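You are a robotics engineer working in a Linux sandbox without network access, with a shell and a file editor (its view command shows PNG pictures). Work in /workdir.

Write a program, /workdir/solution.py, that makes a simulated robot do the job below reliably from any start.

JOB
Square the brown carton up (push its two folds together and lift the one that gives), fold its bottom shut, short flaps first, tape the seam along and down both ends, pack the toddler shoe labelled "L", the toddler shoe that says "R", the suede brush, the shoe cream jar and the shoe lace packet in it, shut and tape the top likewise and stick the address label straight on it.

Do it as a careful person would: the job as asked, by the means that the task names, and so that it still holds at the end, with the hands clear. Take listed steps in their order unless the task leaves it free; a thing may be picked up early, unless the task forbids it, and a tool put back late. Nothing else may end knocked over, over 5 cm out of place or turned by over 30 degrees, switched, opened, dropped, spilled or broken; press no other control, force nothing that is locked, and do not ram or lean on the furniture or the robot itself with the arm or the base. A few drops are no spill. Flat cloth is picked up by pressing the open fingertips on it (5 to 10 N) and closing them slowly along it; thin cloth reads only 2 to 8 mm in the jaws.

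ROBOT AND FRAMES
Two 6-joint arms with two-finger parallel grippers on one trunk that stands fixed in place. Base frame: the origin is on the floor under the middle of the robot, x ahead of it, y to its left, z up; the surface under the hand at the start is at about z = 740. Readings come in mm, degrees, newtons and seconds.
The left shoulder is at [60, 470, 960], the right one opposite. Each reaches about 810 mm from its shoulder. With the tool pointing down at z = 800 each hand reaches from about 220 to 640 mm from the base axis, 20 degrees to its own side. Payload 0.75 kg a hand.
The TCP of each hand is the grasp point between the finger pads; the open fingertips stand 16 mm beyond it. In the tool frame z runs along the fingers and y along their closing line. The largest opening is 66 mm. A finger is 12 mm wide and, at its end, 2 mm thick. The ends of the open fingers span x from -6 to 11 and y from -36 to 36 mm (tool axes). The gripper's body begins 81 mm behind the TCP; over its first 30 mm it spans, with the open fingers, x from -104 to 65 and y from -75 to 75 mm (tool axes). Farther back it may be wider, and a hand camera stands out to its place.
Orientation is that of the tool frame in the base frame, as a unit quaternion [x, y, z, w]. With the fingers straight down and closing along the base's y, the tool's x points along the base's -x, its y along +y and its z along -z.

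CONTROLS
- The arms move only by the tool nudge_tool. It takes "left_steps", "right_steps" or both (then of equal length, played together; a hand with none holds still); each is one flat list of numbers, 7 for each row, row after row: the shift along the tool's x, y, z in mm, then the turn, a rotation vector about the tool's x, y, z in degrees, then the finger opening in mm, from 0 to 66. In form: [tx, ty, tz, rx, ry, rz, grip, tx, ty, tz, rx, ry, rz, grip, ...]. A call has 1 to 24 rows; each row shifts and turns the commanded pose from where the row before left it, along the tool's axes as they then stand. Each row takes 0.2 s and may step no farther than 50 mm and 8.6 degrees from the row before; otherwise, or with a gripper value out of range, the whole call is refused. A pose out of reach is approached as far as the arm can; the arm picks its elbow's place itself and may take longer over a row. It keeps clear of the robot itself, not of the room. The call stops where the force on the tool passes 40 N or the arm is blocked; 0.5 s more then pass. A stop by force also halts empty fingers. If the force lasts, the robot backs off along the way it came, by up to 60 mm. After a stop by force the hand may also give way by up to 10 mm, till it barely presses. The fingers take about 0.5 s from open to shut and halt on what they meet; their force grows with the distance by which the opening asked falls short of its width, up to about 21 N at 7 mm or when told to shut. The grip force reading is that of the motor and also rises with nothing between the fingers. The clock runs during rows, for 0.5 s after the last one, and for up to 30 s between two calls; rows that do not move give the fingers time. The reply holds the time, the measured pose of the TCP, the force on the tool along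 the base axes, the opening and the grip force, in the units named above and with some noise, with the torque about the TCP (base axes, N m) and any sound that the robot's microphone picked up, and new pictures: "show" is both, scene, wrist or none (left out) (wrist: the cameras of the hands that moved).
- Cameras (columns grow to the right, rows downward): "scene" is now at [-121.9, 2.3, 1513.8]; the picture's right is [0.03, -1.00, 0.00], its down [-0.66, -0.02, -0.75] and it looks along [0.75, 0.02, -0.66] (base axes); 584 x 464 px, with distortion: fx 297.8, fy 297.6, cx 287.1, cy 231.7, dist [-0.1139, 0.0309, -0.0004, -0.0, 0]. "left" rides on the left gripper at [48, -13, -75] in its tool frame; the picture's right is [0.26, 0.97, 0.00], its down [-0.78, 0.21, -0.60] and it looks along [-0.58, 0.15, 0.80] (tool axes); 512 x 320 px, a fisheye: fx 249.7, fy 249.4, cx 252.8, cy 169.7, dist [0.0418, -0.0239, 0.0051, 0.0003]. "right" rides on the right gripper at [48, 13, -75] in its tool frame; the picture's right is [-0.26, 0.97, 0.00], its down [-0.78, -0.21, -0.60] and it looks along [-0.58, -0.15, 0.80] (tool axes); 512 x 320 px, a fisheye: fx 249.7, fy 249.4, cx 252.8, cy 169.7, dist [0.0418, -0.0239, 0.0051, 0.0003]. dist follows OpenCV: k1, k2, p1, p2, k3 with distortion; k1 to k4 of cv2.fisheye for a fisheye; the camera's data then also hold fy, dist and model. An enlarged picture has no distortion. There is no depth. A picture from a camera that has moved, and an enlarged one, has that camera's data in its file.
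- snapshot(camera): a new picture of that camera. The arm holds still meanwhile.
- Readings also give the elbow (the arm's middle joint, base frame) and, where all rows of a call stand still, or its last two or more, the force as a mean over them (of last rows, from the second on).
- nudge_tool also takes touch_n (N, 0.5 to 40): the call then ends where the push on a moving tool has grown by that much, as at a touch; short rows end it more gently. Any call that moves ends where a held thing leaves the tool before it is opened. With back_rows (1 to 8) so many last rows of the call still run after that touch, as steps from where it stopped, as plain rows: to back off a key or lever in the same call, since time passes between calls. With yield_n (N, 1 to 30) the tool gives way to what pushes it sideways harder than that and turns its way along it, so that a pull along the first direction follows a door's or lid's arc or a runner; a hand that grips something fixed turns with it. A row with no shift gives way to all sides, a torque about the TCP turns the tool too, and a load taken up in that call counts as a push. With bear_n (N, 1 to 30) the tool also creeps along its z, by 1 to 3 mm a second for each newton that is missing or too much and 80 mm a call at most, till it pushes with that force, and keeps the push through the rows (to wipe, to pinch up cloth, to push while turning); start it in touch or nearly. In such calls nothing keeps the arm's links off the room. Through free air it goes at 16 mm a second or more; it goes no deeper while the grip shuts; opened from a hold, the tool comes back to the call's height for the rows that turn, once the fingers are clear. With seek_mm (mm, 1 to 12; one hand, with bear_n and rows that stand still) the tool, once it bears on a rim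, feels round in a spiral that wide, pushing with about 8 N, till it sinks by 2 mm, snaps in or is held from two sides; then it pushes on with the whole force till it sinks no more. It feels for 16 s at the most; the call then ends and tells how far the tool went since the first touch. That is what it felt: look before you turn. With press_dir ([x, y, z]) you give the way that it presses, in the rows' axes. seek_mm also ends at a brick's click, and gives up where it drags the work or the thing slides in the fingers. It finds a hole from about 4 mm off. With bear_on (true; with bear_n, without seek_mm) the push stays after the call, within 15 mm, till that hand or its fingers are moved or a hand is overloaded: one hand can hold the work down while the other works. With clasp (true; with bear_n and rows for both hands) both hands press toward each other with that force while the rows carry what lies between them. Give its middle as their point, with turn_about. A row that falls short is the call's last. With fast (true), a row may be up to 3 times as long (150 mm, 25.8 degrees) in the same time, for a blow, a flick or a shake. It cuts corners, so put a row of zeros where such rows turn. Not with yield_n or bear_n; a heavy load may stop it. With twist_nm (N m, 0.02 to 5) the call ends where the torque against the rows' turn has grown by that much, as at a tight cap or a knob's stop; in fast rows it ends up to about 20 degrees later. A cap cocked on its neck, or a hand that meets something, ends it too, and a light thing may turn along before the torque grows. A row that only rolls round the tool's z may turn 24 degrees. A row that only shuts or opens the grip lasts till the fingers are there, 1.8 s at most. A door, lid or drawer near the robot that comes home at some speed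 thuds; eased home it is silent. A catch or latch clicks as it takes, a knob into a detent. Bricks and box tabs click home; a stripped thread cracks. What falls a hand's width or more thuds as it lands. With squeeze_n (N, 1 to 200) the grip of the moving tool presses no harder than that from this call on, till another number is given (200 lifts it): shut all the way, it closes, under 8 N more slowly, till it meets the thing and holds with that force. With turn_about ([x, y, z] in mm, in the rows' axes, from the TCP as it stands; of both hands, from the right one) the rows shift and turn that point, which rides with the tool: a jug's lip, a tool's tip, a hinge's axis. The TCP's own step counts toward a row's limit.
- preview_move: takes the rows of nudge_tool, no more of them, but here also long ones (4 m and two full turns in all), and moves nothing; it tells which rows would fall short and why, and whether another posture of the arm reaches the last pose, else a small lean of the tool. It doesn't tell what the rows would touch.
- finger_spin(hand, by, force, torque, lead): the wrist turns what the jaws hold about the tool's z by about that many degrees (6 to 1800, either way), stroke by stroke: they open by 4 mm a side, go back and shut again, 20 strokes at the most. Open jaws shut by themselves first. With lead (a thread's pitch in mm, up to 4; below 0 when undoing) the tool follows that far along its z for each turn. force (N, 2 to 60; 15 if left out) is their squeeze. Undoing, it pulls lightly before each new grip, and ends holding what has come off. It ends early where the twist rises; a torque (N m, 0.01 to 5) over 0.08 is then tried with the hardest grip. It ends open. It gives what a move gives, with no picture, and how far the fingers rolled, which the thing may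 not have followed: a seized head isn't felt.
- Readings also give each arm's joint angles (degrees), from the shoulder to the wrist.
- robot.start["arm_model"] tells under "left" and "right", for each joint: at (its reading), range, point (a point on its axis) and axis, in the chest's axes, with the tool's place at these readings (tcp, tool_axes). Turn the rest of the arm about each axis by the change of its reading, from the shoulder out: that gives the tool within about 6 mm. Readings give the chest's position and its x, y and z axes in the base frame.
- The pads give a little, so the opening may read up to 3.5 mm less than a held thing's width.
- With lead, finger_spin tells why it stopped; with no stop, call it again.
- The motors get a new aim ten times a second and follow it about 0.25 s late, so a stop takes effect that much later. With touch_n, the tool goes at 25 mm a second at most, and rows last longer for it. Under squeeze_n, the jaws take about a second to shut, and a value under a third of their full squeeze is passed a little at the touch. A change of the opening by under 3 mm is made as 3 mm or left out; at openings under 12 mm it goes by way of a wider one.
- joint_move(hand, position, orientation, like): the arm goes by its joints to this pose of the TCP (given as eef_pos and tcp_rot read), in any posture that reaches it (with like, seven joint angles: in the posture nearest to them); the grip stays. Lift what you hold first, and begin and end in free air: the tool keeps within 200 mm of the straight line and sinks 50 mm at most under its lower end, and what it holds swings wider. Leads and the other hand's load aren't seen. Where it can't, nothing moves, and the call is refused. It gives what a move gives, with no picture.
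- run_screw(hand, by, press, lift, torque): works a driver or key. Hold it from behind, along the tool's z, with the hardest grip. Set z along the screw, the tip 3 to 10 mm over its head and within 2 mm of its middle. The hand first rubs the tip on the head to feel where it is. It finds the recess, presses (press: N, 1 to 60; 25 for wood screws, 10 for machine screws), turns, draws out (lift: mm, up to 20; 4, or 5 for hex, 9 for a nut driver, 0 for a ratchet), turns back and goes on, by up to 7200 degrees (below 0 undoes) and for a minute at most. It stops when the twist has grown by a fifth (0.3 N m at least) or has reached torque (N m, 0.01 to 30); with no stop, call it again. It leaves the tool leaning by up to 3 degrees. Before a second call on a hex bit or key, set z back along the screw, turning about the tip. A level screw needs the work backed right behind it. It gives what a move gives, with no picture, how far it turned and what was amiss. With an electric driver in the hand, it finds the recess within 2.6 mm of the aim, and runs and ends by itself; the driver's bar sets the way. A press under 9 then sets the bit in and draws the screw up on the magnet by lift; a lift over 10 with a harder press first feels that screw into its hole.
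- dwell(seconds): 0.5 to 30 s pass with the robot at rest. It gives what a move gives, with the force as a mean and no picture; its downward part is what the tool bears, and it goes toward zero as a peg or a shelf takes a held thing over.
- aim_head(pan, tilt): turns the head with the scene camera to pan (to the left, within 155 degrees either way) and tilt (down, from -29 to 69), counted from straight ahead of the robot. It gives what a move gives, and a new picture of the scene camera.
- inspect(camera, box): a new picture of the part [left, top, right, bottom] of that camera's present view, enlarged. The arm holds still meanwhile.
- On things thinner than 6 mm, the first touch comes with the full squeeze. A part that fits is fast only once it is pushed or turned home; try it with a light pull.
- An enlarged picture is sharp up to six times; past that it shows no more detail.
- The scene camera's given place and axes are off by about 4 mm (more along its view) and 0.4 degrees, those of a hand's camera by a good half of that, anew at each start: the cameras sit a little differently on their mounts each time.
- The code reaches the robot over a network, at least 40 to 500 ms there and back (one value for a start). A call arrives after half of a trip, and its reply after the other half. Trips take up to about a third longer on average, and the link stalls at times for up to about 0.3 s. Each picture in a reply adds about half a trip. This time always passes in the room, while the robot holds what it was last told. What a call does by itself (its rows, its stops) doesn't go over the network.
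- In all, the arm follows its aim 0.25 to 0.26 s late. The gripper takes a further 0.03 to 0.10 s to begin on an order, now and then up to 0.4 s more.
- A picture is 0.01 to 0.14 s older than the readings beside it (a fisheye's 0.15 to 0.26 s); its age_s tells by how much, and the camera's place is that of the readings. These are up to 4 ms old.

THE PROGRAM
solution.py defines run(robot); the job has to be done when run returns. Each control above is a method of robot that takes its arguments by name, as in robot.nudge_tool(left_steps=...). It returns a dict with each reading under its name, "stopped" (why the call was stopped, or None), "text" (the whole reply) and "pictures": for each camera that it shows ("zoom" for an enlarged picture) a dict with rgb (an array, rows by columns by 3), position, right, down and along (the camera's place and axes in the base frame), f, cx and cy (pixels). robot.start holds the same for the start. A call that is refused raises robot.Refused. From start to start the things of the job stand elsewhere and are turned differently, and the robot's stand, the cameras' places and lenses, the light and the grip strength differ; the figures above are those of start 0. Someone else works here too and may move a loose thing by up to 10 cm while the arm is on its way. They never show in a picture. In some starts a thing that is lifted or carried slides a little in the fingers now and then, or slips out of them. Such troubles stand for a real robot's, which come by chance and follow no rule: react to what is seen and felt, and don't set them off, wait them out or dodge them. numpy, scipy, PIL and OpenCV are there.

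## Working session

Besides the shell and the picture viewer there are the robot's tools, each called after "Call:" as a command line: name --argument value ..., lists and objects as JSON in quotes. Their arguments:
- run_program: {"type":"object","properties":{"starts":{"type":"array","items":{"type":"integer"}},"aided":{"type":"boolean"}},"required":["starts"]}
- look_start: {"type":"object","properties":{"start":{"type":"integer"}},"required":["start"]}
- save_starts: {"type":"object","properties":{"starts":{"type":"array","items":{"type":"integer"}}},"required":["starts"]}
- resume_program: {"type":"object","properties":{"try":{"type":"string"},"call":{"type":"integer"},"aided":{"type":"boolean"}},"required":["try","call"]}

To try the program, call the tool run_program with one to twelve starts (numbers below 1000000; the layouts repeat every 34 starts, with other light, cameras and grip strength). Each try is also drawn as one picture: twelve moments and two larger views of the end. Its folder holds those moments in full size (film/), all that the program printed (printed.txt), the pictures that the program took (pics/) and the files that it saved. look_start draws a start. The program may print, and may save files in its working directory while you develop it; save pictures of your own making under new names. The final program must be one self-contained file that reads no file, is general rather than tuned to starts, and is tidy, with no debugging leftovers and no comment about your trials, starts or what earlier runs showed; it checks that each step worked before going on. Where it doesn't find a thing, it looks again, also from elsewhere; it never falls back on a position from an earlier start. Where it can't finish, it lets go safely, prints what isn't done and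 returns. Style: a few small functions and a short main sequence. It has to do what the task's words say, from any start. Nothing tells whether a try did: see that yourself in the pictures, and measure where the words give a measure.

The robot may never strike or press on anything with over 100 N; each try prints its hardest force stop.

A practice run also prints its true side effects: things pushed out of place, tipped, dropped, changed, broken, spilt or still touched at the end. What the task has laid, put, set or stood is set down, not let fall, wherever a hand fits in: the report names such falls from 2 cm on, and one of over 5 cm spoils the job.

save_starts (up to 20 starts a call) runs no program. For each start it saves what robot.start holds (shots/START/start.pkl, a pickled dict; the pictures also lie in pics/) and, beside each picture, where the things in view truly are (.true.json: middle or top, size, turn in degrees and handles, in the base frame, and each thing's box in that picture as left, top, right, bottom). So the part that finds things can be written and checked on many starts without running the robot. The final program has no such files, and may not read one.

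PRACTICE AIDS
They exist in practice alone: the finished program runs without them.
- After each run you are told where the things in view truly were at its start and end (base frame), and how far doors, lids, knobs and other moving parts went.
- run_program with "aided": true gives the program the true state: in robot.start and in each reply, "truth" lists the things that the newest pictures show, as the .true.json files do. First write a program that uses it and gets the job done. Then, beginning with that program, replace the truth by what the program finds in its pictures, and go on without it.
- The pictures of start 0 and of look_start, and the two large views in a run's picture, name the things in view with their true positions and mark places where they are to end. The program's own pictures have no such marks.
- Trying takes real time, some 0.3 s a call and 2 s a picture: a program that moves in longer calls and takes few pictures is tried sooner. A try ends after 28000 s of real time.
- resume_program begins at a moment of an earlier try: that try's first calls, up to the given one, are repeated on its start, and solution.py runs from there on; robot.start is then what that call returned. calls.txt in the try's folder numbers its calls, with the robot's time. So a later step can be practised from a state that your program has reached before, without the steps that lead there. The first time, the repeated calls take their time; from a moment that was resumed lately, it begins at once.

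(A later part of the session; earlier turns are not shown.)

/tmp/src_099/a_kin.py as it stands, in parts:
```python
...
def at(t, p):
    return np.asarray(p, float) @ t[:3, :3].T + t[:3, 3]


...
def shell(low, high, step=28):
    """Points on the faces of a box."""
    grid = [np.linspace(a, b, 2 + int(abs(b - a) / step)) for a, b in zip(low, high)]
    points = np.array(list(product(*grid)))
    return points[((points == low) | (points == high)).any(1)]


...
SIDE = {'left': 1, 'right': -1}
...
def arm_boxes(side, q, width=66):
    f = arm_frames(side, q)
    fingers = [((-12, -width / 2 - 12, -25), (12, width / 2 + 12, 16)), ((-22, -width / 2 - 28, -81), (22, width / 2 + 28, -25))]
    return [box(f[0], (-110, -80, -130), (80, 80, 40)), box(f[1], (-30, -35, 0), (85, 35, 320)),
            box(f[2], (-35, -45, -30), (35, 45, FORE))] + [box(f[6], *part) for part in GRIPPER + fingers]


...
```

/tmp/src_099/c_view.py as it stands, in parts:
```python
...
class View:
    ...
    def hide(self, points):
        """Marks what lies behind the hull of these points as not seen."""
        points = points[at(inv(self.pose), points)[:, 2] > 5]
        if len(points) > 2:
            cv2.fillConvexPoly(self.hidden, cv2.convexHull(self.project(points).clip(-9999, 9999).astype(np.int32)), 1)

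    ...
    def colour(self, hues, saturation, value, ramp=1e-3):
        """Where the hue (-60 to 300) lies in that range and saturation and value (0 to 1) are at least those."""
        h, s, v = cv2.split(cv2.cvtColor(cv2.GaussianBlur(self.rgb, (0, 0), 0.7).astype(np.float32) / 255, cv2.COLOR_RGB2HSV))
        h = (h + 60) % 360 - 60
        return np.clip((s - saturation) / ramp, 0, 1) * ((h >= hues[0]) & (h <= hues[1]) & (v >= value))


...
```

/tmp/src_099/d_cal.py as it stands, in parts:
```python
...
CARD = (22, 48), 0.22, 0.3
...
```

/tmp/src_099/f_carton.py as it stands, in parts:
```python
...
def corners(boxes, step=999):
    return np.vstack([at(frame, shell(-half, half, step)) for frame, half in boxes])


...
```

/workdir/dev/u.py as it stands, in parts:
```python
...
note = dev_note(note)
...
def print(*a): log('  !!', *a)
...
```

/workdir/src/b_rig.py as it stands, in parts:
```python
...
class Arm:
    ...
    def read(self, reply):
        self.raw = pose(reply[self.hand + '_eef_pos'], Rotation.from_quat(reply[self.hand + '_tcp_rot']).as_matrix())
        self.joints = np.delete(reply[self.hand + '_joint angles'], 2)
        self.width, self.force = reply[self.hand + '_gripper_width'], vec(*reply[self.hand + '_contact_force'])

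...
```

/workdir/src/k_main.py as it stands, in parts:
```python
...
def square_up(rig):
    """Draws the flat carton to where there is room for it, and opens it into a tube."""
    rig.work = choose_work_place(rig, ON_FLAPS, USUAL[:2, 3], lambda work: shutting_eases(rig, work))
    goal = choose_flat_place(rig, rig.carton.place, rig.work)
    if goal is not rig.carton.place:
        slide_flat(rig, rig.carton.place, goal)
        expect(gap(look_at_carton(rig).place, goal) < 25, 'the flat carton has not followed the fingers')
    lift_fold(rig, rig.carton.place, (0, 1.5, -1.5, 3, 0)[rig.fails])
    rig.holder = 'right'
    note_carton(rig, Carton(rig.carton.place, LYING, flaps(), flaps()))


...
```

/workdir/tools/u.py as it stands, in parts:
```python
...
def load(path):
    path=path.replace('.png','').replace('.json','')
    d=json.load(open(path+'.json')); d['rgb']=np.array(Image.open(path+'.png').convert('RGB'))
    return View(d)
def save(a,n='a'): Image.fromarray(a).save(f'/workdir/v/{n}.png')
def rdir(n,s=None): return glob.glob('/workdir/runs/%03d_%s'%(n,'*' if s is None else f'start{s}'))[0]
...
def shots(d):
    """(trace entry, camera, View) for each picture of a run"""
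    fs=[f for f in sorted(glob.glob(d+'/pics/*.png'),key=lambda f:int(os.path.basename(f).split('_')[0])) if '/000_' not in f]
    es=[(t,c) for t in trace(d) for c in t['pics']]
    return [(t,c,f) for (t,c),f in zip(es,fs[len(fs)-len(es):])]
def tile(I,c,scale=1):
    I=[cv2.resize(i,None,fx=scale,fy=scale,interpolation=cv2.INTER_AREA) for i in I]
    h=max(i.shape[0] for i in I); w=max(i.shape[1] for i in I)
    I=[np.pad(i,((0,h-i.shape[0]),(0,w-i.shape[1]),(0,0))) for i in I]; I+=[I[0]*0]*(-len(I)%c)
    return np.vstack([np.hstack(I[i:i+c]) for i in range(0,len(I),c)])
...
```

```bash
cd /workdir && cat src/h_tape.py; cat dev/hook.py dev/u.py; cat tools/u.py tools/mk.py tools/m.sh
```

```text
# ---------------------------------------------------------------- the tape gun

GUN_HIGH, ROLLER, GUN_LEAN = 29, vec(142, -51.5, -1), 55
GUN_POINTS = np.vstack([prism(circle(36, 7.5, 55), -25, 25), prism(circle(*ROLLER[:2], 11), -28, 28), shell((-153, -25, -19), (-27, -5, 17))])
HANDLE = np.vstack([prism(oblong(129 - 2 * x, 19.5 - 2 * y, -88.5, -16.8), z - 17.5, 17.5 - z)
                    for x, y, z in ((0, 4, 4), (4, 0, 4), (4, 4, 0), (1.7, 1.7, 1.7))])
OVER_FAR_END = (-150, 30, 5, -35)
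FAR_END = [(-146, -38, -8, 2), (-104, -25, -16, 5), (-76, 14, -24, 7)]
FAR_CORNER = [(-138, -3, -12), (-132, 24, 4)]
NEAR_CORNER = [(126, 4, 30, 2), (148, 8, 50)]
NEAR_END = [(145, -15, 76), (104, -15, 76, 7), (105, -46, 66, 7)]
CUT = [(140, -36, 60), (138, -36, 32), (168, -5, 25), (160, 70, 15), (60, 70, 10)]


def gun_boxes(gun):
    roll = [box(gun @ move_by(36, 7.5) @ turn(UP, a), (-52, -24, -29), (52, 24, 26)) for a in (0, 45, 90, 135)]
    return roll + [box(gun, (-153, -27, -29), (-20, -5, 18)), box(gun, (30, -63, -29), (153, -10, 29))]


def on_gun(lean=GUN_LEAN, roll=180):
    """The hand on the handle, in the gun's frame."""
    return point((-47 + 16 * cos(lean), -15, -1 - 16 * sin(lean)), 0, lean, roll)


DRAWING = raised(on_gun(85, 0), 8)


def gun_at(work, s, h, tilt, t=0):
    """The gun with its roller s along the seam, h over it and t beside it, its nose tilted from straight down toward the far end."""
    return work @ move_by(t, s, LID + h) @ turn(AHEAD, -tilt) @ turn(UP, 180) @ turn(LEFT, 90) @ pose(-ROLLER)


def on_nose(gun, tip=0, yaw=0, pull=0):
    """The gun turned by yaw about its nose, drawn back by pull and tipped up on it."""
    nose = vec(148, -52, -GUN_HIGH)
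    return gun @ pose(nose) @ turn(UP, yaw) @ move_by(-pull) @ turn(LEFT, tip) @ pose(-nose)


def tipping(gun):
    return [on_nose(gun, a, 0, 230 * (1 - cos(a))) for a in range(0, 57, 4)]


def carrying(gun, work):
    start, end = tipping(gun)[-1], gun_at(work, *OVER_FAR_END)
    return [raised(start, 25), raised(blend(start, end, 0.5), 25), end]


def gun_round(gun, work):
    """All that the gun goes through, from the table to the near end of the seam."""
    keys = [FAR_END[0], (-105, -25, -22), (0, 0, 12), NEAR_END[1]]
    return tipping(gun) + densely(carrying(gun, work) + [gun_at(work, *key) for key in keys])


def shifting(gun, goal):
    """The hand's way as it draws the gun over the table on its nose."""
    way = [gun] + [on_nose(t, 3) for t in densely([gun, goal], 5)] + [goal]
    return [t @ DRAWING for t in way]


def drawing_ease(rig, gun, place):
    """The least room that the gun, and the hand that draws it, have on their way to the place."""
    return min(room(-1, shifting(gun, place)) + 4, ease(rig, 'right', densely([gun, place])[1:], 50, DRAWING, GUN_POINTS, -6))


def ready_place(rig, gun, work):
    """Where the gun had best lie to be picked up: where it is, unless the hand cannot follow it from there."""
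    def eases(place):
        yield room(-1, [t @ on_gun() for t in gun_round(place, work)]) + 4
        yield clear_of_things(rig, at(place @ on_gun(), hand_points(50))) + 8
        yield clear_of_things(rig, np.vstack([at(t, GUN_POINTS) for t in tipping(place)[::2] + densely(carrying(place, work))])) + 6
        yield 15 if place is gun else drawing_ease(rig, gun, place)
    others = [(7 + abs(yaw) / 8 + abs(pull) / 40 + aside / 30, shifted(on_nose(gun, 0, yaw, pull), -aside * LEFT))
              for yaw, pull, aside in product(range(-32, 17, 8), range(-40, 161, 40), (0, 30))]
    with rig.without('gun'):
        return best_place([(0, gun)] + others, eases)


def look_at_gun(rig):
    gun = raised(look_at(rig, 'right', 'gun'), GUN_HIGH)
    rig.gun_home = gun if rig.gun_home is None else rig.gun_home
    return gun


def grasp_gun(rig, way):
    """Takes the handle in a posture that suits the hand's whole way."""
    rig.go('right', [back(way[0], 90)] + way, grip=50)
    rig.move(right=back(way[0], 52))
    rig.settle('right')
    rig.move(right=way[0], speed=60)
    rig.settle('right')
    expect(17 < rig.jaws('right', 0) < 27, 'the handle of the tape gun is not in the fingers')


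def let_gun_go(rig):
    rig.jaws('right', 45)
    rig.move(right=back(rig.right.aim, 100))


def shift_gun(rig, gun, goal):
    way = shifting(gun, goal)
    grasp_gun(rig, way)
    rig.move(right=way, speed=70, spin=20, rest=1)
    let_gun_go(rig)
    note(rig, 'gun', raised(goal, -GUN_HIGH))
    return look_at_gun(rig)


def check_hold(rig):
    """Notes how the hand holds the gun, by the outlines of handle, hub and roll in its camera: the handle slides and pivots."""
    view, before = rig.snap('right'), rig.right.tcp @ inv(rig.hold)
    view.hidden[:] = 0
    r, g, b = cv2.split(cv2.GaussianBlur(view.rgb, (0, 0), 0.8) + np.float32(12))
    red, vivid = np.clip(3 * (r - g) / (r + g) - 0.4, 0, 1), np.clip(2.5 * (r - b) / (r + b) - 0.3, 0, 1)
    parts = (HANDLE, red), (prism(circle(36.5, 9, 38), 24), red), (prism(circle(36.5, 9, 55), -24, 24), vivid)
    placed = lambda z: before @ move_by(*z[:3] * (10, 2, 10) - (45, 15, 0)) @ turn(LEFT, 8 * z[3]) @ turn(UP, 5 * z[4]) @ move_by(45, 15)
    gun, fitting = fit_outlines(view, parts, placed, np.zeros(5), (14, 9, 5, 3, 2, 1.5), 3)
    expect(rig.right.width > 15 and fitting > 0.3, 'the tape gun is not in the fingers')
    rig.hold = inv(gun) @ rig.right.tcp
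    return gun


def lift_gun(rig, gun, work):
    """Tips the gun up on its nose before lifting it, so that it does not pivot in the fingers."""
    rig.hold = on_gun()
    rig.move(right=[t @ rig.hold for t in tipping(gun)], speed=80, spin=25)
    rig.right.burden = vec(*at(inv(rig.hold), (25, 0, -4)), 4)
    rig.move(right=[t @ rig.hold for t in carrying(gun, work)], speed=100, spin=30)
    check_hold(rig)


def bring_gun_back(rig, gun, work):
    """Takes the gun off the carton, wherever it is, to just over the place that it came from."""
    above, *way = carrying(gun, work)
    t, s, h = at(inv(work) @ rig.right.aim @ inv(rig.hold), ROLLER)
    if abs(t) < 50 and h < LID + 30 and s > -110:
        roll(rig, work, CUT[2:] if s > 110 else [(s, 50, 15, -30)], 90)
    try:
        rig.move(right=[t @ rig.hold for t in way[::-1] * int(abs(t) < 50) + [above]], speed=120, spin=35)
    except Trouble:
        rig.right.cargo = at(inv(rig.hold), GUN_POINTS)
        with rig.without('gun'):
            rig.go('right', [t @ rig.hold for t in [above] + tipping(gun)[::-1]])
    with suppress(Trouble):
        check_hold(rig)
    rig.move(right=above @ rig.hold)
    rig.settle('right')


def put_gun(rig, gun, work):
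    """Sets the gun down nose first where it came from."""
    if rig.right.grip == 0 and rig.right.width > 15:
        bring_gun_back(rig, gun, work)
        rig.move(right=tipping(gun)[-1] @ rig.hold, speed=50)
        rig.right.unload()
        rig.move(right=[t @ rig.hold for t in tipping(gun)[::-1]], speed=80, spin=25, rest=1)
    rig.right.unload()
    let_gun_go(rig)


def take_gun(rig, work):
    """Picks the gun up and gives the place that it came from."""
    gun = look_at_gun(rig)
    ready = ready_place(rig, gun, work)
    if ready is not gun:
        gun = shift_gun(rig, gun, ready)
    grasp_gun(rig, [t @ on_gun() for t in gun_round(gun, work)])
    with or_else(lambda: put_gun(rig, gun, work)):
        lift_gun(rig, gun, work)
        expect(at(rig.hold, (0, 0, 16))[2] < -7 + 2 * rig.fails, 'the tape gun has slid toward the fingertips')
    return gun


def roll(rig, work, keys, speed=40, force=0):
    way = [rig.right.pushing(gun_at(work, *key) @ rig.hold, -force * UP, at(inv(rig.hold), ROLLER)) for key in keys]
    rig.move(right=way, speed=speed, spin=25, rest=1)


def roll_down(rig, work):
    """Rolls down the near end, by as much less as the wall has pried the jaws open and let the gun droop."""
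    roll(rig, work, NEAR_END[:1], 60)
    shut, (high, low) = rig.right.width, np.array(NEAR_END[1:])
    roll(rig, work, [high], 35)
    roll(rig, work, [low + (high - low) * np.clip((rig.right.width - shut) / 2.6, 0, 1)], 35)


def roll_tape(rig, work):
    """Rolls the tape up the far end, along the seam and down the near end, and tears it off over the blade."""
    beside = lambda h: work @ point((55, -10, LID + h), 185, 30, 180)
    roll(rig, work, FAR_END[:1], 80)
    rig.settle('right')
    roll(rig, work, FAR_END[1:], 35)
    roll(rig, work, FAR_CORNER, 60)
    check_hold(rig)
    roll(rig, work, [(-106, 19, 11)], 60)
    roll(rig, work, [(s, 11, 12, 4) for s in (-105, -75, -45, -15)], force=13)
    rig.move(left=[raised(rig.left.aim, 35), beside(25)])
    rig.move(left=beside(-14), speed=40)
    roll(rig, work, [(s, 11, 12, 4) for s in (15, 45, 75, 110)], force=13)
    roll(rig, work, NEAR_CORNER, 60)
    check_hold(rig)
    roll_down(rig, work)
    roll(rig, work, CUT[:2], 50)
    roll(rig, work, CUT[2:], 90)
    rig.move(left=[beside(40), shifted(beside(120), 140 * work[:3, 0])])


def tape_contrasts(view, face, stations):
    """How much the middle of a face differs in colour from its sides, at these stations along it."""
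    channels = cv2.split(np.log(cv2.GaussianBlur(view.rgb, (0, 0), 0.8) + np.float32(10)))
    patch = lambda s, t: np.median([view.sample(c, view.project(at(face, shell((t - 6, s - 3, 0), (t + 6, s + 3, 0), 3)))) for c in channels], axis=1)
    return vec(*(np.fmin(*(size(patch(s, 11 * side) - patch(s, 40 * side)) for side in (1, -1))) for s in stations))


def tape_on(rig):
    """Whether tape shows down both ends and along the seam; there, glare may hide it from one of the cameras."""
    lid = rig.carton.frame @ move_by(z=LID)
    near, far = (lid @ turn(UP, a) @ move_by(y=123.5) @ turn(AHEAD, -90) for a in (0, 180))
    front = rig.zoom(lid[:3, 3], 170)
    rig.go('right', [peering(-1, at(far, (0, 20, 0)), 160, lid @ point((0, 0, 0), 25, 50, -90))], grip=66)
    behind = rig.snap('right')
    ends = np.r_[tape_contrasts(front, near, (12, 30)), tape_contrasts(behind, far, (12, 30))]
    seam = np.fmax(*(tape_contrasts(view, lid, range(108, -109, -18)) for view in (front, behind)))
    return not (ends < 0.16).any() and (seam < 0.12).sum() < 4


# ================================================================ DEV HOOK
import pickle, time, traceback, sys
np.set_printoptions(precision=1, suppress=True, linewidth=220)
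T0 = time.time()
SHOW = False


def log(*a):
    with open('log.txt', 'a') as f:
        f.write(' '.join(map(str, a)) + '\n')


class Spy:
    def __init__(s, robot, calls):
        s.robot, s.start, s.Refused, s.calls, s.trace, s.last, s.seen = robot, robot.start, robot.Refused, calls, [], robot.start, robot.start.get('truth', [])

    def __getattr__(s, name):
        def f(**kw):
            if SHOW and name == 'nudge_tool' and 'show' not in kw: kw['show'] = 'scene'
            try:
                r = getattr(s.robot, name)(**kw)
            except s.Refused as e:
                log('   REFUSED', name, e); raise
            s.calls += 1; s.reply = r
            if 'left_eef_pos' in r: s.last = r
            if r.get('truth'): s.seen = r['truth']
            fr = [x.name for x in traceback.extract_stack()[:-1] if x.name not in ('call', '<module>', 'run', 'dev_run', '<lambda>')][-4:]
            s.trace.append(dict(n=s.calls, name=name, at=fr, kw=kw if name == 'inspect' or name == 'snapshot' else None, aim={h: a.aim for h, a in G.arms.items()}, q={h: a.q for h, a in G.arms.items()},
                                r={k: v for k, v in r.items() if k not in ('pictures',)}, pics={c: {k: v for k, v in p.items() if k != 'rgb'} for c, p in (r.get('pictures') or {}).items()}))
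            if r.get('stopped'): log(f'   #{s.calls} STOP', fr, r['stopped'][:150])
            return r
        return f


def truth(word, exact=False):
    return [t for t in G.robot.seen if (word == t['name'] if exact else word in t['name'])]


def say(hand, tag=''):
    a = G.arms[hand]; t = a.tcp
    log(f'  #{G.robot.calls} {tag} {hand[0]}', np.round(t[:3, 3]).astype(int), 'off', t[:3, 3] - a.aim[:3, 3], 'dq', a.joints - a.q, 'w', a.width, 'q', np.round(a.joints).astype(int))


def flaps_log(tag=''):
    def one(t):
        n = t['name'][13:].replace(' flap', '').replace('back', 'K').replace('front', 'F').replace('left', 'L').replace('right', 'R').replace(' bottom', 'b').replace(' top', 't').replace(' wall', 'w')
        return f"{n}={t['now']:.0f}" if 'now' in t else f"{n}{[int(x) for x in t.get('centre', t.get('top'))]} y{t['yaw']:.0f} t{t.get('tilt')}"
    log('     T', tag, ' '.join(sorted(one(t) for t in truth('carton') if not (abs(t.get('now', 9)) < 1 and 'top' in t['name']))))


STATES = {}


def mark(name):
    G.call('dwell', seconds=0.5) if 'left_eef_pos' not in getattr(G.robot, 'reply', G.robot.start) else 0
    def plain(o):
        if type(o).__name__ in CLASSES: return ('__obj__', type(o).__name__, plain(o.__dict__))
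        if isinstance(o, dict): return {k: plain(v) for k, v in o.items() if k not in ('robot', 'left', 'right') or isinstance(v, Arm) and 'blocks' not in o}
        if isinstance(o, list): return [plain(v) for v in o]
        if isinstance(o, np.ndarray) and o.size > 20000: return ('__zeros__', o.shape)
        return o
    STATES[name] = (G.robot.calls, pickle.dumps(plain(G.__dict__)))
    pickle.dump(STATES, open('states.pkl', 'wb'))
    log('==', name, 'call', G.robot.calls, 't', G.robot.last['time_s'], 'real %d cpu %d' % (time.time() - T0, time.process_time()))


CLASSES = ('Arm', 'View', 'Carton', 'Flat')


def revive(o):
    if isinstance(o, tuple) and o and isinstance(o[0], str) and o[0] == '__obj__':
        x = object.__new__(globals()[o[1]]); x.__dict__.update(revive(o[2])); return x
    if isinstance(o, tuple) and o and isinstance(o[0], str) and o[0] == '__zeros__': return np.zeros(o[1], np.uint8)
    return {k: revive(v) for k, v in o.items()} if isinstance(o, dict) else o


real_run = globals().get('run')


def run(robot):
    global G
    G = Rig(Spy(robot, STATE[0] if STATE else 0))
    if STATE:
        G.__dict__.update(revive(pickle.loads(STATE[1]))); G.left, G.right = G.arms.values()
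    try:
        dev_main(G)
    except Exception as e:
        log('FAIL', repr(e), [(f.name, f.lineno) for f in traceback.extract_tb(e.__traceback__)][1:])
    finally:
        try: mark('end')
        finally: pickle.dump(G.robot.trace, open('trace.pkl', 'wb'))
# ---- the real job, with marks and errors against the truth
NAMES = {'shoe': 'toddler shoe', 'brush': 'suede brush', 'jar': 'shoe cream jar', 'packet': 'shoe lace packet', 'gun': 'red tape gun', 'label': 'address label'}
def fp(t): return '(%d %d %d)' % (t[0, 3], t[1, 3], round(yaw_of(t)))
def rig_state(g): return (g.head_mount, {h: (a.zero, a.shift, a.mount, a.joints, a.width) for h, a in g.arms.items()})
def caller(n=1): return [f.name for f in traceback.extract_stack()[:-1] if not f.name.startswith(('dev_', '<', 'run')) and f.name != 'attempt'][-n - 2:]
def dev_tagger(f):
    def dev_f(self, *a):
        v = f(self, *a); e = self.robot.trace[-1]
        e.update(tag=caller(0)[-1], rig=rig_state(self), carton=self.carton and (type(self.carton).__name__, dict(self.carton.__dict__)), places=dict(self.places), step=STEP[0], tcp={h: a.tcp for h, a in self.arms.items()})
        return v
    return dev_f
Rig.zoom, Rig.snap = dev_tagger(Rig.zoom), dev_tagger(Rig.snap)
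STEP = ['']
def fresh(): return G.robot.reply.get('truth') or []
def dev_find(f):
    def dev_g(self, view, reach):
        was = self.place; self = f(self, view, reach); T = {t['name'][13:]: t for t in fresh() if t['name'].startswith('brown carton')}; err = ''
        if '' in T:
            t = T['']; P = spot(*t['centre'][:2], yaw_of(self.place) + wrap(t['yaw'] + 90 - yaw_of(self.place), 180))
            P = P @ move_by(86.7) if type(self) is Carton and self.attitude[2, 2] > .5 else P
            d = inv(P @ move_by(y=85 * sin(getattr(self, 'shear', 0)))) @ self.place; err = np.r_[d[:2, 3], yaw_of(d)]
        odd = self.agreement < (.6 if type(self) is Carton else .5) or len(err) and max(abs(err) / (6, 6, 2)) > 1 or gap(was, self.place) > 12
        log('  !f' if odd else '   f', caller(0)[-2:], 'a %.2f' % self.agreement, fp(self.place), 'moved %d' % gap(was, self.place), 'err', err, *((self.upper.astype(int), 'sh %.1f' % self.shear) if type(self) is Carton else ()))
        return self
    return dev_g
Carton.find, Flat.find = dev_find(Carton.find), dev_find(Flat.find)
def dev_note(f):
    def dev_g(rig, name, place=None):
        was = rig.places.get(name); f(rig, name, place); k = kind_of(name)
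        ts = [spot(*t['centre'][:2], t['yaw'] + 90 * (k == 'label')) for t in fresh() if t['name'] == NAMES[k]]
        if place is not None:
            d = inv(min(ts, key=lambda t: gap(t, place))) @ place if ts else None
            err = '' if d is None else np.r_[d[:2, 3], wrap(yaw_of(d), 180) * (k != 'jar')]
            odd = len(err) and max(abs(err) / (7, 7, 6)) > 1 or was is not None and gap(was, place) > 15
            log('  !n' if odd else '   n', caller(0)[-1:], name, fp(place), 'moved %d' % gap(was, place) if was is not None else 'new', 'err', err)
    return dev_g
note = dev_note(note)
def dev_logged(f):
    def dev_g(rig, *a):
        log('   >', f.__name__, *[fp(x) if isinstance(x, np.ndarray) else x for x in a if not isinstance(x, list)]); return f(rig, *a)
    return dev_g
draw_in, slide_flat, shift_gun, pick, carry = map(dev_logged, (draw_in, slide_flat, shift_gun, pick, carry))
def dev_roll(rig, work, keys, *a, f=roll, **k):
    rig.heard = ''; f(rig, work, keys, *a, **k); HEARD.append(rig.heard.replace('rip', 'r').replace('snap', 'S').replace(', ', '') + ('(%.0f)' % rig.right.width) * (rig.right.width > 22.9))
def dev_hold(rig, f=check_hold):
    gun = f(rig); d = on_gun() @ inv(rig.hold); HEARD.append('[%d %d %d %d]' % (*(at(d, (-45, -15, 0)) + (45, 15, 0))[::2], *rotvec(d[:3, :3])[1:])); return gun
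def dev_let(rig, f=let_gun_go): f(rig); log('   ~', ' | '.join(HEARD)); HEARD.clear()
def dev_tape(*a, f=tape_contrasts): t = f(*a); log('   ~ tints', *np.nan_to_num(100 * t, nan=-1).round().astype(int)); return t
HEARD = []
roll, check_hold, let_gun_go, tape_contrasts = dev_roll, dev_hold, dev_let, dev_tape
def print(*a): log('  !!', *a)
MARKS = 'survey room square near far stand shorts1 long1 shut1 tape1 flip pack1 pack2 pack3 pack4 pack5 shorts2 long2 shut2 tape2 fetch stick label home'.split()
def dev_main(g):
    for n in range(MARKS.index(FROM) + 1 if FROM else 0, MARKS.index(UNTIL) + 1):
        STEP[0] = MARKS[n]
        if not attempt(g, *(JOB + [('gun home', gun_back_home)])[n]): log('GAVE UP', MARKS[n]); break
        if MARKS[n] in ('square', 'far', 'stand', 'tape1', 'flip', 'tape2'): flaps_log(MARKS[n])
        if MARKS[n] == 'pack5': log('   in box', [(t['name'][-5:], *at(inv(g.carton.frame), t['centre']).round().astype(int).tolist(), t['tilt']) for t in g.call('aim_head', pan=0, tilt=52).get('truth', []) if t['name'] in list(NAMES.values())[:4]])
        mark(MARKS[n])
    if UNTIL == 'home' or MARKS[n] != UNTIL: g.holder = None; withdraw(g)
"""helpers for the src/ generation"""
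import sys,json,pickle,glob,os,time
from PIL import Image
exec(compile(''.join(open(p).read() for p in sorted(glob.glob('/workdir/src/*.py'))),'src','exec'))
np.set_printoptions(precision=1,suppress=True,linewidth=200)
def load(path):
    path=path.replace('.png','').replace('.json','')
    d=json.load(open(path+'.json')); d['rgb']=np.array(Image.open(path+'.png').convert('RGB'))
    return View(d)
def save(a,n='a'): Image.fromarray(a).save(f'/workdir/v/{n}.png')
def rdir(n,s=None): return glob.glob('/workdir/runs/%03d_%s'%(n,'*' if s is None else f'start{s}'))[0]
def rdirs(n): return sorted(glob.glob('/workdir/runs/%03d_*'%n),key=lambda d:int(d.split('start')[1]))
def trace(d): return pickle.load(open(d+'/trace.pkl','rb'))
def shots(d):
    """(trace entry, camera, View) for each picture of a run"""
    fs=[f for f in sorted(glob.glob(d+'/pics/*.png'),key=lambda f:int(os.path.basename(f).split('_')[0])) if '/000_' not in f]
    es=[(t,c) for t in trace(d) for c in t['pics']]
    return [(t,c,f) for (t,c),f in zip(es,fs[len(fs)-len(es):])]
def tile(I,c,scale=1):
    I=[cv2.resize(i,None,fx=scale,fy=scale,interpolation=cv2.INTER_AREA) for i in I]
    h=max(i.shape[0] for i in I); w=max(i.shape[1] for i in I)
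    I=[np.pad(i,((0,h-i.shape[0]),(0,w-i.shape[1]),(0,0))) for i in I]; I+=[I[0]*0]*(-len(I)%c)
    return np.vstack([np.hstack(I[i:i+c]) for i in range(0,len(I),c)])
def text(im,s,k=.6): return cv2.putText(np.ascontiguousarray(im),str(s),(4,int(26*k)),0,k,(0,255,0),2 if k>.5 else 1)
def things(s):
    out={}
    for c in ('scene','left','right'):
        for t in json.load(open(f'/workdir/shots/{s}/pics/000_{c}.true.json'))['things']:
            n=t['name']
            if n=='toddler shoe' and n in out and out[n]['centre']!=t['centre']: n='toddler shoe2'
            out.setdefault(n,t)
    return out
"""mk.py exp.py [run[_start] mark]: build solution.py from src/ + dev/hook.py + experiment; mk.py final: src/ alone"""
import sys,pickle,glob,os
src=''.join(open(p).read() for p in sorted(glob.glob('/workdir/src/*.py')))
if sys.argv[1]!='final':
    st=None; name=None
    if len(sys.argv)>2:
        r=sys.argv[2].split('_'); d=glob.glob('/workdir/runs/%03d_%s'%(int(r[0]),'start'+r[1] if len(r)>1 else '*'))[0]
        name=sys.argv[3]; st=pickle.load(open(d+'/states.pkl','rb'))[name]; print(os.path.basename(d),'call',st[0])
    src+=open('/workdir/dev/hook.py').read()+'\n'+''.join(open('/workdir/dev/'+p).read() for p in sys.argv[1].split(','))+'\nFROM = %r\nSTATE = %r\n'%(name,st)
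compile(src,'s','exec')
open('/workdir/solution.py','w').write(src)
#!/bin/bash
# m.sh run: troubles, stops and tape logs only
for d in /workdir/runs/$(printf %03d $1)_*; do echo "-- $(basename $d)"; grep -E '!!|STOP|GAVE|FAIL|REFUSED|^   > (slide|shift|draw|carry)|^   ~ (\[|tints)' $d/log.txt | sed -e "s/\['//g; s/'\]//g; s/', '/:/g" -e 's/  */ /g' -e 's/Trouble while trying to //' | cut -c1-${W:-150} | awk '/^ > |tints/{printf "%s;",$0; p=1; next}{if(p)print ""; p=0; print}END{if(p)print ""}' | sed -e 's/ ~ tints/ T/g' -e 's/ > //g'; done
```

```bash
cd /workdir && sed -i 's/(0, 1.5, -1.5, 3, 0)\[rig.fails\]/(-2.5, -4.5, -1, -6, 1)[rig.fails]/' src/k_main.py && grep -n "rig.fails\]" src/k_main.py; cat runs/101_start146/log.txt | cut -c1-190 | head -60; ls runs/101_start146/pics | head -50; ls runs | grep 146
```

```text
42:    lift_fold(rig, rig.carton.place, (-2.5, -4.5, -1, -6, 1)[rig.fails])
  !f ['_run_code', 'survey'] a 0.69 (443 -4 0) moved 111 err 
   f ['survey', 'look_at_carton'] a 0.71 (442 -5 0) moved 0 err 
   f ['survey', 'unmoved'] a 0.69 (440 0 0) moved 0 err 
   n ['take_stock'] shoe (369 194 0) new err 
   n ['take_stock'] other shoe (370 283 -3) new err 
   n ['take_stock'] brush (624 100 61) new err 
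   n ['take_stock'] jar (677 203 -6) new err 
   n ['take_stock'] packet (553 366 125) new err 
   n ['take_stock'] gun (456 -398 5) new err 
   n ['take_stock'] label (512 -550 0) new err 
== survey call 37 t 57.1 real 72 cpu 4
   n ['look_closely'] gun (455 -395 6) moved 3 err 
== room call 39 t 60.6 real 77 cpu 4
   f ['lift_fold', 'unmoved'] a 0.68 (440 0 0) moved 0 err 
  !f ['lift_fold', 'opened'] a 0.45 (425 -24 0) moved 36 err  [0 0 0 0] sh -71.4
  !! Trouble while trying to square the carton up: the folds do not give
  !f ['_run_code', 'look_at_carton'] a 0.67 (440 -13 0) moved 13 err 
  !f ['lift_fold', 'unmoved'] a 0.66 (440 26 1) moved 40 err 
  !! Trouble while trying to square the carton up: the carton has been moved
  !f ['_run_code', 'look_at_carton'] a 0.67 (440 6 0) moved 19 err 
  !f ['lift_fold', 'unmoved'] a 0.69 (440 -13 0) moved 20 err 
  !! Trouble while trying to square the carton up: the carton has been moved
   f ['_run_code', 'look_at_carton'] a 0.66 (440 -13 0) moved 0 err 
  !f ['lift_fold', 'unmoved'] a 0.66 (440 11 0) moved 25 err 
  !! Trouble while trying to square the carton up: the carton has been moved
  !f ['_run_code', 'look_at_carton'] a 0.67 (440 -13 0) moved 25 err 
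  !f ['lift_fold', 'unmoved'] a 0.66 (440 11 0) moved 25 err 
  !! Trouble while trying to square the carton up: the carton has been moved
GAVE UP square
== end call 98 t 152.8 real 206 cpu 14
000_left.json
000_left.png
000_right.json
000_right.png
000_scene.json
000_scene.png
003_scene.json
003_scene.png
004_zoom.json
004_zoom.png
005_zoom.json
005_zoom.png
007_left.json
007_left.png
010_left.json
010_left.png
013_left.json
013_left.png
017_left.json
017_left.png
021_left.json
021_left.png
025_right.json
025_right.png
027_right.json
027_right.png
033_right.json
033_right.png
036_right.json
036_right.png
039_right.json
039_right.png
041_zoom.json
041_zoom.png
043_zoom.json
043_zoom.png
044_zoom.json
044_zoom.png
048_right.json
048_right.png
052_zoom.json
052_zoom.png
061_zoom.json
061_zoom.png
071_zoom.json
071_zoom.png
075_zoom.json
075_zoom.png
083_zoom.json
083_zoom.png
101_start146
105_start146
```

```bash
cd /workdir && cat src/i_pack.py; cat tools/sh.py
```

```text
# ---------------------------------------------------------------- packing

GOODS = {'shoe': (130, 56, 44), 'brush': (95, 34, 28), 'packet': (75, 40, 22), 'jar': (52, 52, 38)}


def thing_box(kind, place):
    length, width, height = GOODS[kind]
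    return box(place, (-length / 2, -width / 2, 0), (length / 2, width / 2, height))


def grasp(kind, lean=0):
    """The hand on a thing, leaning back along its length by that much more than it will in the carton."""
    tip, el = {'shoe': ((-22, 0, 16), 76), 'jar': ((0, 0, 7), 90)}.get(kind, ((14, 0, 7), 90))
    return point(tip, 0, el - lean)


def nearing(kind, place, lean):
    """The hand's way to a thing, from where its camera sees it well."""
    hand = place @ grasp(kind, lean)
    return [peering(1, raised(place, 20)[:3, 3], 165, hand), raised(hand, 45), hand]


def plan_grasp(rig, name):
    """The best way to take the thing: (merit, its pose as the hand takes it, lean)."""
    kind, place = kind_of(name), rig.places[name]
    merit = lambda way: min(ease(rig, 'left', nearing(kind, *way), 66, least=-6), 14) - abs(way[1]) * 0.4
    turns = range(0, 360, 20) if kind == 'jar' else (0, 180)
    with rig.without(name):
        way = max(((place @ turn(UP, a), lean) for a in turns for lean in range(-15, 16, 5)), key=merit)
        return merit(way), *way


def slot(kind, packed):
    """The shoes lie side by side at the far end; the small things fill the near end from its sides to its middle."""
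    kinds = list(map(kind_of, packed))
    if kind == 'shoe':
        return 36 - 72 * kinds.count('shoe'), -46
    widths = [GOODS[k][1] for k in kinds + [kind] if k != 'shoe']
    across = (widths[-1] / 2 - 72, 72 - widths[-1] / 2, (widths[0] - widths[min(1, len(widths) - 1)]) / 2)[len(widths) - 1]
    return across, 54 if kind == 'jar' else 67


def lowering(work, kind, t, s, lean):
    """The hand's way down into the carton; it is tilted so that its body stays in the middle of the opening."""
    tilt = -0.46 * t
    rim = GOODS[kind][1] / 2 * abs(sin(tilt)) + GOODS[kind][0] / 2.5 * abs(sin(lean))
    hand = lambda share, h, lean: work @ move_by(t * share, s * share, h) @ turn(LEFT, tilt * share) @ turn(UP, -90) @ grasp(kind, lean)
    return [hand(0.3, 165, 10 if kind == 'shoe' else 20), hand(1, 48 + rim, 0), hand(1, -27 + rim, 0), hand(1, -47 + rim, 0)]


def pick(rig, name, place, lean):
    """Takes the thing as it lies at a last close look, and gives the hand's pose there."""
    kind = kind_of(name)
    rig.go('left', densely(nearing(kind, place, lean)), grip=66)
    seen = look_closely(rig, 'left', name)
    turned_by = wrap(yaw_of(seen) - yaw_of(place), 180) * (kind != 'jar')
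    expect(abs(turned_by) < 20, f'the {kind} has been turned')
    hand = spot(*seen[:2, 3], yaw_of(place) + turned_by) @ grasp(kind, lean)
    rig.move(left=raised(hand, 55))
    rig.settle('left')
    rig.move(left=hand, speed=80)
    rig.settle('left')
    expect(holds(rig.jaws('left', 0), kind), f'the {kind} is not in the fingers')
    note(rig, name)
    rig.left.cargo = at(inv(grasp(kind, lean)), corners([thing_box(kind, pose())], 40))
    return hand


def holds(width, kind):
    return GOODS[kind][1] * 0.55 < width < GOODS[kind][1] + 6


def set_down(rig, kind, way):
    """Follows the way with a thing in the fingers, lets it go at the end and comes back."""
    for t in way[1:-1]:
        rig.move(left=t, speed=100)
        rig.settle('left')
    rig.move(left=way[-1], speed=40, rest=1)
    expect(holds(rig.left.width, kind), f'the {kind} has slipped out of the fingers')
    rig.jaws('left', min(rig.left.width + 12, 66))
    rig.left.unload()
    rig.move(left=way[-3::-1], speed=120)


def carrying_one(rig, kind):
    return rig.left.grip == 0 and holds(rig.left.width, kind)


def put_back(rig, kind, hand):
    if carrying_one(rig, kind):
        rig.move(left=raised(rig.left.tcp, max(0, 990 - rig.left.tcp[2, 3])), speed=90)
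        rig.go('left', [raised(hand, 90), hand])
        set_down(rig, kind, [raised(hand, h) for h in (90, 25, 0)])


def drawings(kind, place):
    """Ways to draw a thing toward the left shoulder, pinched at its near end or raked from behind: (cost, (opening, hand, end))."""
    length, width, height = GOODS[kind]
    home = bearing(place[:3, 3] - shoulder(1))
    along = home + wrap(yaw_of(place) - home, 180) * (kind != 'jar')
    for el, skew, pull in product(range(36, 67, 5), range(-42, 29, 14), (60, 100)):
        cost, way = (100 - pull) / 14 + abs(skew) / 14, turn(UP, home + skew)[:3, 0] * -pull
        hand = spot(*place[:2, 3], along) @ point((37 - length / 2, 0, 8), np.clip(skew, -14, 14), el)
        yield cost, (66, hand, shifted(hand, way))
        c, s = abs(cos(along - home - skew)), abs(sin(along - home - skew)) + 1e-9
        behind = min(length / 2 * c + width / 2 * s, (width / 2 + 28 * c) / s) + 9 + 13 * cos(el) / sin(el)
        tip = at(spot(*place[:2, 3], home + skew), (behind, 0, height - 13))
        yield cost + 1, (44, point(tip, home + skew, el), point(tip + way, home + skew, el + pull / 5))


def drawing_path(hand, end):
    return densely([raised(hand, 60), hand, end, raised(end, 60)], 2)


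def plan_drawing(rig, name):
    """The best way to draw the thing to where the hand can take it from above: (merit, opening, hand, end)."""
    kind, place = kind_of(name), rig.places[name]

    def eases(way):
        opening, hand, end = way
        there = shifted(place, (end - hand)[:3, 3] * (1, 1, 0))
        yield ease(rig, 'left', drawing_path(hand, end), opening, least=-6)
        yield clear_of_things(rig, corners([thing_box(kind, there)], 20)) + 5
        yield max(0, distance(there[None, :3, 3], rig.blocks['carton']) - 30) / 4

    with rig.without(name):
        way = best_place(list(drawings(kind, place)), eases)
        return min(eases(way)), *way


def draw_in(rig, name):
    kind, _ = kind_of(name), look_at(rig, 'left', name)
    merit, opening, hand, end = plan_drawing(rig, name)
    expect(merit > -3, f'the {kind} is out of reach')
    rig.go('left', drawing_path(hand, end), grip=opening)
    rig.move(left=raised(hand, 50), speed=60)
    rig.settle('left')
    rig.move(left=hand, speed=50)
    rig.settle('left')
    note(rig, name)
    expect(opening < 66 or holds(rig.jaws('left', 0), kind), f'the {kind} is not in the fingers')
    rig.move(left=end, speed=50, rest=1)
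    rig.jaws('left', opening)
    rig.move(left=[shifted(end, (hand - end)[:3, 3] * 0.06 + 12 * UP), raised(end, 90)], speed=90)


# ---------------------------------------------------------------- the address label

LABEL_HIGH = 75


def label_corner(az):
    """Where the label's free end is pinched; fingers that come from the side keep farther from the feeder's edge."""
    return vec(np.interp(az, (45, 90), (-38, -47)), -17, 0)


def on_label(az, h=0, dx=0, pitch=8):
    """The fingers on the corner of the label, in the label's frame."""
    return pose(label_corner(az) + (dx, 0, h)) @ turn(LEFT, pitch) @ point((0, 0, 0), az, 0, 90)


def peeling(label, az):
    hand = label @ point(label_corner(az), az, 8, 90)
    pulled = lambda out, h: shifted(hand, h * UP - out * label[:3, 0])
    return [raised(back(hand, 60), 90), back(hand, 50), hand, pulled(25, 6), pulled(50, 60), pulled(0, 120)]


def laying(goal, az):
    """The hand's way down to the lid, and out from under the label."""
    down = [goal @ on_label(az, *key) for key in ((62, 8, 10), (44, 8, 10), (25, 3, 12), (8, 0, 14))]
    return down + [goal @ move_by(4, -34) @ on_label(az, 13, 0, 14), goal @ move_by(4, -50) @ on_label(az, 100, 0, 14)]


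def dab(goal, x, y=0, h=0):
    return point(at(goal, (x, y, h)), -88, 52)


def plan_label(rig, label, work):
    """Where the label goes, along the seam or else across it, and from which side it is pinched: (goal, azimuth)."""
    def eases(plan):
        goal, az = plan
        yield clear_of_things(rig, np.vstack([at(t, GRIPPER_POINTS) for t in laying(goal, az)])) + 3
        yield room(1, [dab(goal, 25, 0, 90), dab(goal, 48, -22), dab(goal, -48, -22)]) + 3
        yield room(-1, densely(peeling(label, az) + laying(goal, az), 2)) + 3
        with rig.without('label'):
            yield ease(rig, 'right', peeling(label, az), 26)
    goals = [(cost + abs(s) / 16, work @ move_by(t, s, LID) @ turn(UP, yaw))
             for cost, t, yaw in ((0, -42, -90), (7, -22, 0)) for s in range(-50, 26, 15)]
    return best_place([(cost + abs(az - 50) / 15, (goal, az)) for cost, goal in goals for az in range(10, 91, 10)], eases)


def take_label(rig, label, goal, az):
    way = peeling(label, az) + laying(goal, az)[:1]
    rig.go('right', densely(way + laying(goal, az)[1:]), grip=26)
    rig.move(right=way[1])
    rig.settle('right')
    rig.move(right=way[2], speed=50)
    rig.settle('right')
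    rig.jaws('right', 0)
    rig.move(right=way[3], speed=25)
    rig.move(right=way[4:], speed=90)


def label_over(rig, goal):
    """Whether something white hangs over that place on the lid."""
    view = rig.zoom(goal[:3, 3], 150)
    brown = view.sample(cardness(view), view.project(at(goal, shell((-26, 5, 58), (0, 28, 59), 4))))
    return np.mean(brown > 0.5) < 0.5


def lay_label(rig, goal, az):
    """Lowers the label's drooping end on the lid, pins it and draws the fingers out from under the other end."""
    way = laying(goal, az)
    rig.go('left', [dab(goal, 25, 0, 150), dab(goal, 25), dab(goal, 50), dab(goal, -50)], grip=0)
    rig.move(right=way[0])
    rig.settle('right')
    rig.move(right=way[1:4], speed=30)
    rig.move(left=dab(goal, 25, 0, 15))
    rig.settle('left')
    rig.move(left=rig.left.pushing(dab(goal, 25), -8 * UP), speed=30, rest=1)
    rig.jaws('right', 14)
    rig.move(right=way[4], speed=30)
    rig.move(right=way[5])
    rig.move(left=dab(goal, 25, 0, 40), speed=60)


def press_label(rig, goal):
    """Dabs the label down from end to end; stroking it would drag the carton along."""
    rig.go('left', [dab(goal, 25, 0, 40), dab(goal, 50), dab(goal, -50)], grip=0)
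    for x in (48, 3, -22, -46):
        pressed = rig.left.pushing(dab(goal, x), -6 * UP)
        rig.move(left=[dab(goal, x, 0, 20), pressed, pressed, dab(goal, x, 0, 20)], speed=60)
    rig.move(left=dab(goal, -46, 0, 120))


def label_straight(rig, goal):
    view, (x, y) = rig.zoom(goal[:3, 3], 150), goal[:2, 3]
    view.pose = spot(x, y, 0, LABEL_HIGH) @ inv(goal) @ view.pose
    sure, label = find(view, 'label', (x - 60, x + 60, y - 60, y + 60))[0]
    return sure > SURE['label'] and abs(yaw_of(label)) < 8
"""sh.py run start n1 n2 ...: tiles the pictures of those calls (or all with a tag)"""
exec(open('/workdir/tools/u.py').read())
d=rdir(int(sys.argv[1]),sys.argv[2]); want=sys.argv[3:]; I=[]
for e,c,f in shots(d):
    if str(e['n']) in want or e.get('tag') in want:
        im=np.array(Image.open(f).convert('RGB')); k=min(1,520/im.shape[1]); im=cv2.resize(im,None,fx=k,fy=k,interpolation=cv2.INTER_AREA)
        I.append(text(im,f"{e['n']} {e.get('tag')}"))
save(tile(I,min(3,len(I)))); print(len(I))
```

```bash
cd /workdir && cat > /tmp/ff.py <<'E'
exec(open('/workdir/tools/u.py').read())
d=rdir(101,146); I=[]
for e,c,f in shots(d):
    if e['n'] in (35,) or (e.get('tag')=='carton_view' and len(I)<4):
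        v=load(f); v.pose=v.given@e['rig'][0]
        pl=e['places']
        class R: pass
        r=R(); r.places={}; r.blocks={}
        for n,p in pl.items(): note(r,n,p)
        for n in r.places: v.hide(corners(r.blocks[n]))
        for h,(z,s,m,j,w) in e['rig'][1].items():
            for fr,half in arm_boxes(SIDE[h],j+z,w): v.hide(at(fr,shell(-half-4,half+4,999)))
        im=v.rgb.copy(); im[v.hidden>0]//=2
        m=(v.colour(*CARD)*255).astype(np.uint8); m[v.hidden>0]=100
        print(e['n'],e.get('tag'),f,len(pl))
        I+=[im,np.dstack([m]*3)]
save(tile(I,2,0.8))
E
python3 /tmp/ff.py
```

```text
4 carton_view /workdir/runs/101_start146/pics/004_zoom.png 0
34 carton_view /workdir/runs/101_start146/pics/041_zoom.png 0
35 look_round /workdir/runs/101_start146/pics/043_zoom.png 0
```

```bash
cd /workdir && sed -i "s/if e\['n'\] in (35,) or (e.get('tag')=='carton_view' and len(I)<4):/if e.get('tag')=='carton_view' and e['n'] in (34,)+tuple(range(56,70)):/" /tmp/ff.py && python3 /tmp/ff.py
```

```text
34 carton_view /workdir/runs/101_start146/pics/041_zoom.png 0
57 carton_view /workdir/runs/101_start146/pics/071_zoom.png 7
60 carton_view /workdir/runs/101_start146/pics/075_zoom.png 7
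67 carton_view /workdir/runs/101_start146/pics/083_zoom.png 7
```

View /workdir/v/a.png

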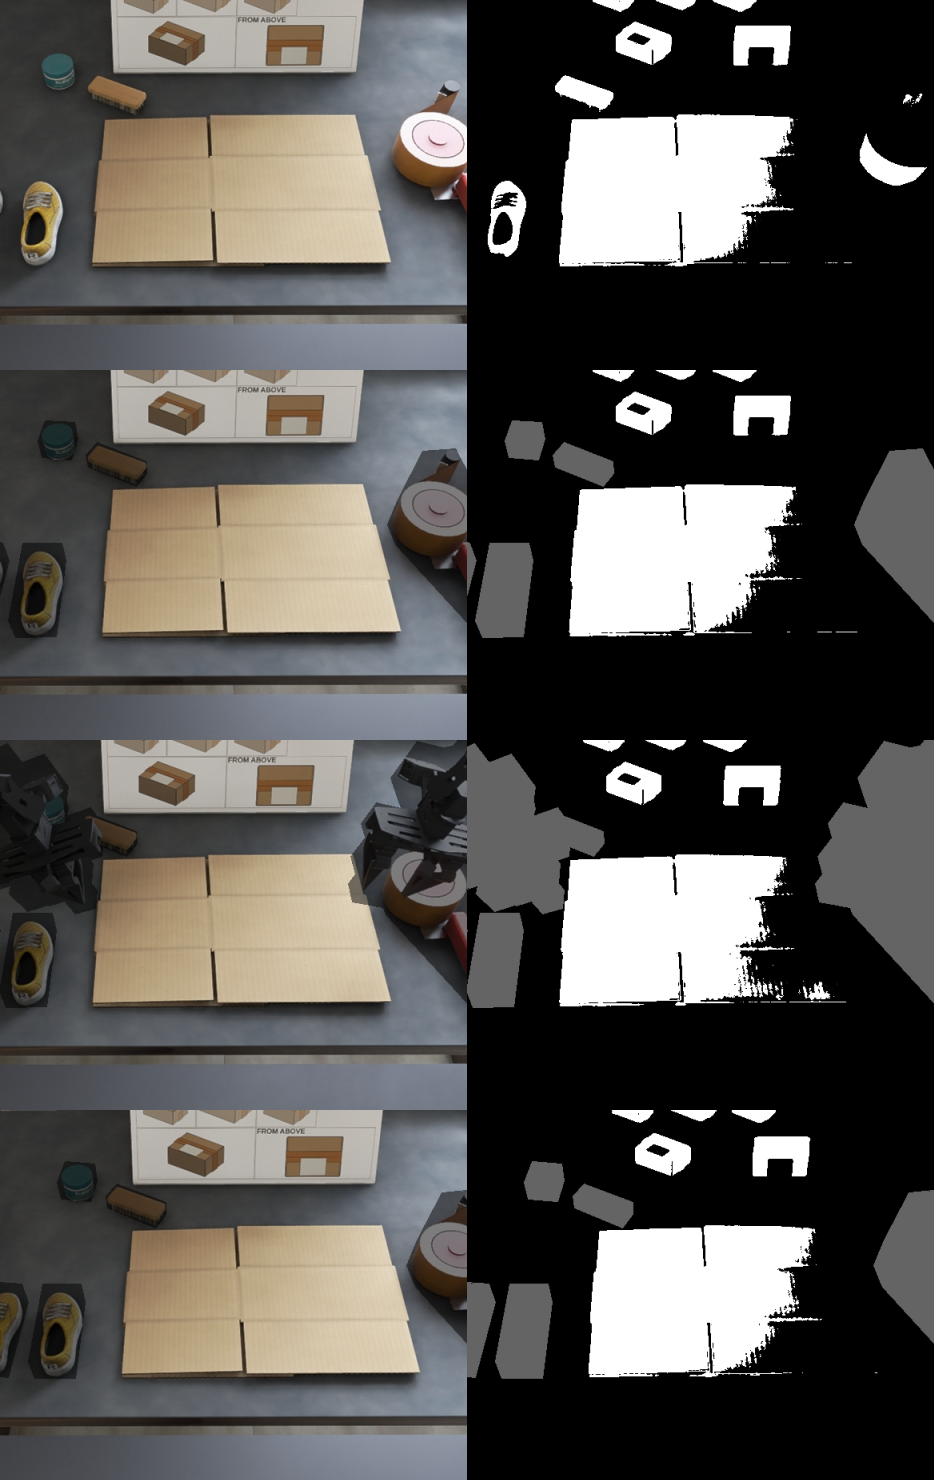

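```bash
cd /workdir && cat > /tmp/ff2.py <<'E'
exec(open('/workdir/tools/u.py').read())
v=load('/workdir/runs/101_start146/pics/071_zoom.png')
h,s,val=cv2.split(cv2.cvtColor(cv2.GaussianBlur(v.rgb,(0,0),.7).astype(np.float32)/255,cv2.COLOR_RGB2HSV))
np.set_printoptions(precision=2)
for y in (170,230,300):
    print([ (int(h[y,x]),round(float(s[y,x]),2),round(float(val[y,x]),2)) for x in range(160,500,50)])
print('table',[ (int(h[y,x]),round(float(s[y,x]),2),round(float(val[y,x]),2)) for y,x in ((350,100),(350,300),(350,500),(120,300),(250,110),(280,520))])
print(v.rgb[230,160],v.rgb[230,450])
E
python3 /tmp/ff2.py; ls shots | wc -l; ls runs | wc -l; du -sh runs; df -h /workdir | tail -1
```

```text
[(30, 0.4, 0.55), (31, 0.39, 0.61), (34, 0.35, 0.66), (38, 0.31, 0.72), (38, 0.27, 0.77), (36, 0.2, 0.83), (37, 0.1, 0.73)]
[(32, 0.37, 0.63), (36, 0.34, 0.68), (39, 0.32, 0.71), (38, 0.28, 0.75), (37, 0.23, 0.8), (37, 0.2, 0.85), (38, 0.18, 0.86)]
[(36, 0.34, 0.69), (37, 0.3, 0.74), (38, 0.28, 0.76), (38, 0.23, 0.81), (38, 0.21, 0.83), (39, 0.2, 0.85), (37, 0.19, 0.86)]
table [(220, 0.07, 0.36), (207, 0.11, 0.38), (216, 0.14, 0.58), (210, 0.03, 0.26), (200, 0.04, 0.29), (214, 0.11, 0.49)]
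[160 133 100] [219 206 180]
34
202
2.7G	runs
/dev/vda        252G  4.3G   77G   6% /
```

Call:
save_starts --starts '[1000,1001,1002,1003,1004,1005,1006,1007,1008,1009,1010,1011,1012,1013,1014,1015,1016,1017,1018,1019]'

```text
shots/1000: start.pkl, pics/000_scene.true.json, pics/000_right.true.json, pics/000_left.true.json
shots/1001: start.pkl, pics/000_scene.true.json, pics/000_right.true.json, pics/000_left.true.json
shots/1002: start.pkl, pics/000_scene.true.json, pics/000_right.true.json, pics/000_left.true.json
shots/1003: start.pkl, pics/000_scene.true.json, pics/000_right.true.json, pics/000_left.true.json
shots/1004: start.pkl, pics/000_scene.true.json, pics/000_right.true.json, pics/000_left.true.json
shots/1005: start.pkl, pics/000_scene.true.json, pics/000_right.true.json, pics/000_left.true.json
shots/1006: start.pkl, pics/000_scene.true.json, pics/000_right.true.json, pics/000_left.true.json
shots/1007: start.pkl, pics/000_scene.true.json, pics/000_right.true.json, pics/000_left.true.json
shots/1008: start.pkl, pics/000_scene.true.json, pics/000_right.true.json, pics/000_left.true.json
shots/1009: start.pkl, pics/000_scene.true.json, pics/000_right.true.json, pics/000_left.true.json
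shots/1010: start.pkl, pics/000_scene.true.json, pics/000_right.true.json, pics/000_left.true.json
shots/1011: start.pkl, pics/000_scene.true.json, pics/000_right.true.json, pics/000_left.true.json
shots/1012: start.pkl, pics/000_scene.true.json, pics/000_right.true.json, pics/000_left.true.json
shots/1013: start.pkl, pics/000_scene.true.json, pics/000_right.true.json, pics/000_left.true.json
shots/1014: start.pkl, pics/000_scene.true.json, pics/000_right.true.json, pics/000_left.true.json
shots/1015: start.pkl, pics/000_scene.true.json, pics/000_right.true.json, pics/000_left.true.json
shots/1016: start.pkl, pics/000_scene.true.json, pics/000_right.true.json, pics/000_left.true.json
shots/1017: start.pkl, pics/000_scene.true.json, pics/000_right.true.json, pics/000_left.true.json
shots/1018: start.pkl, pics/000_scene.true.json, pics/000_right.true.json, pics/000_left.true.json
shots/1019: start.pkl, pics/000_scene.true.json, pics/000_right.true.json, pics/000_left.true.json
```

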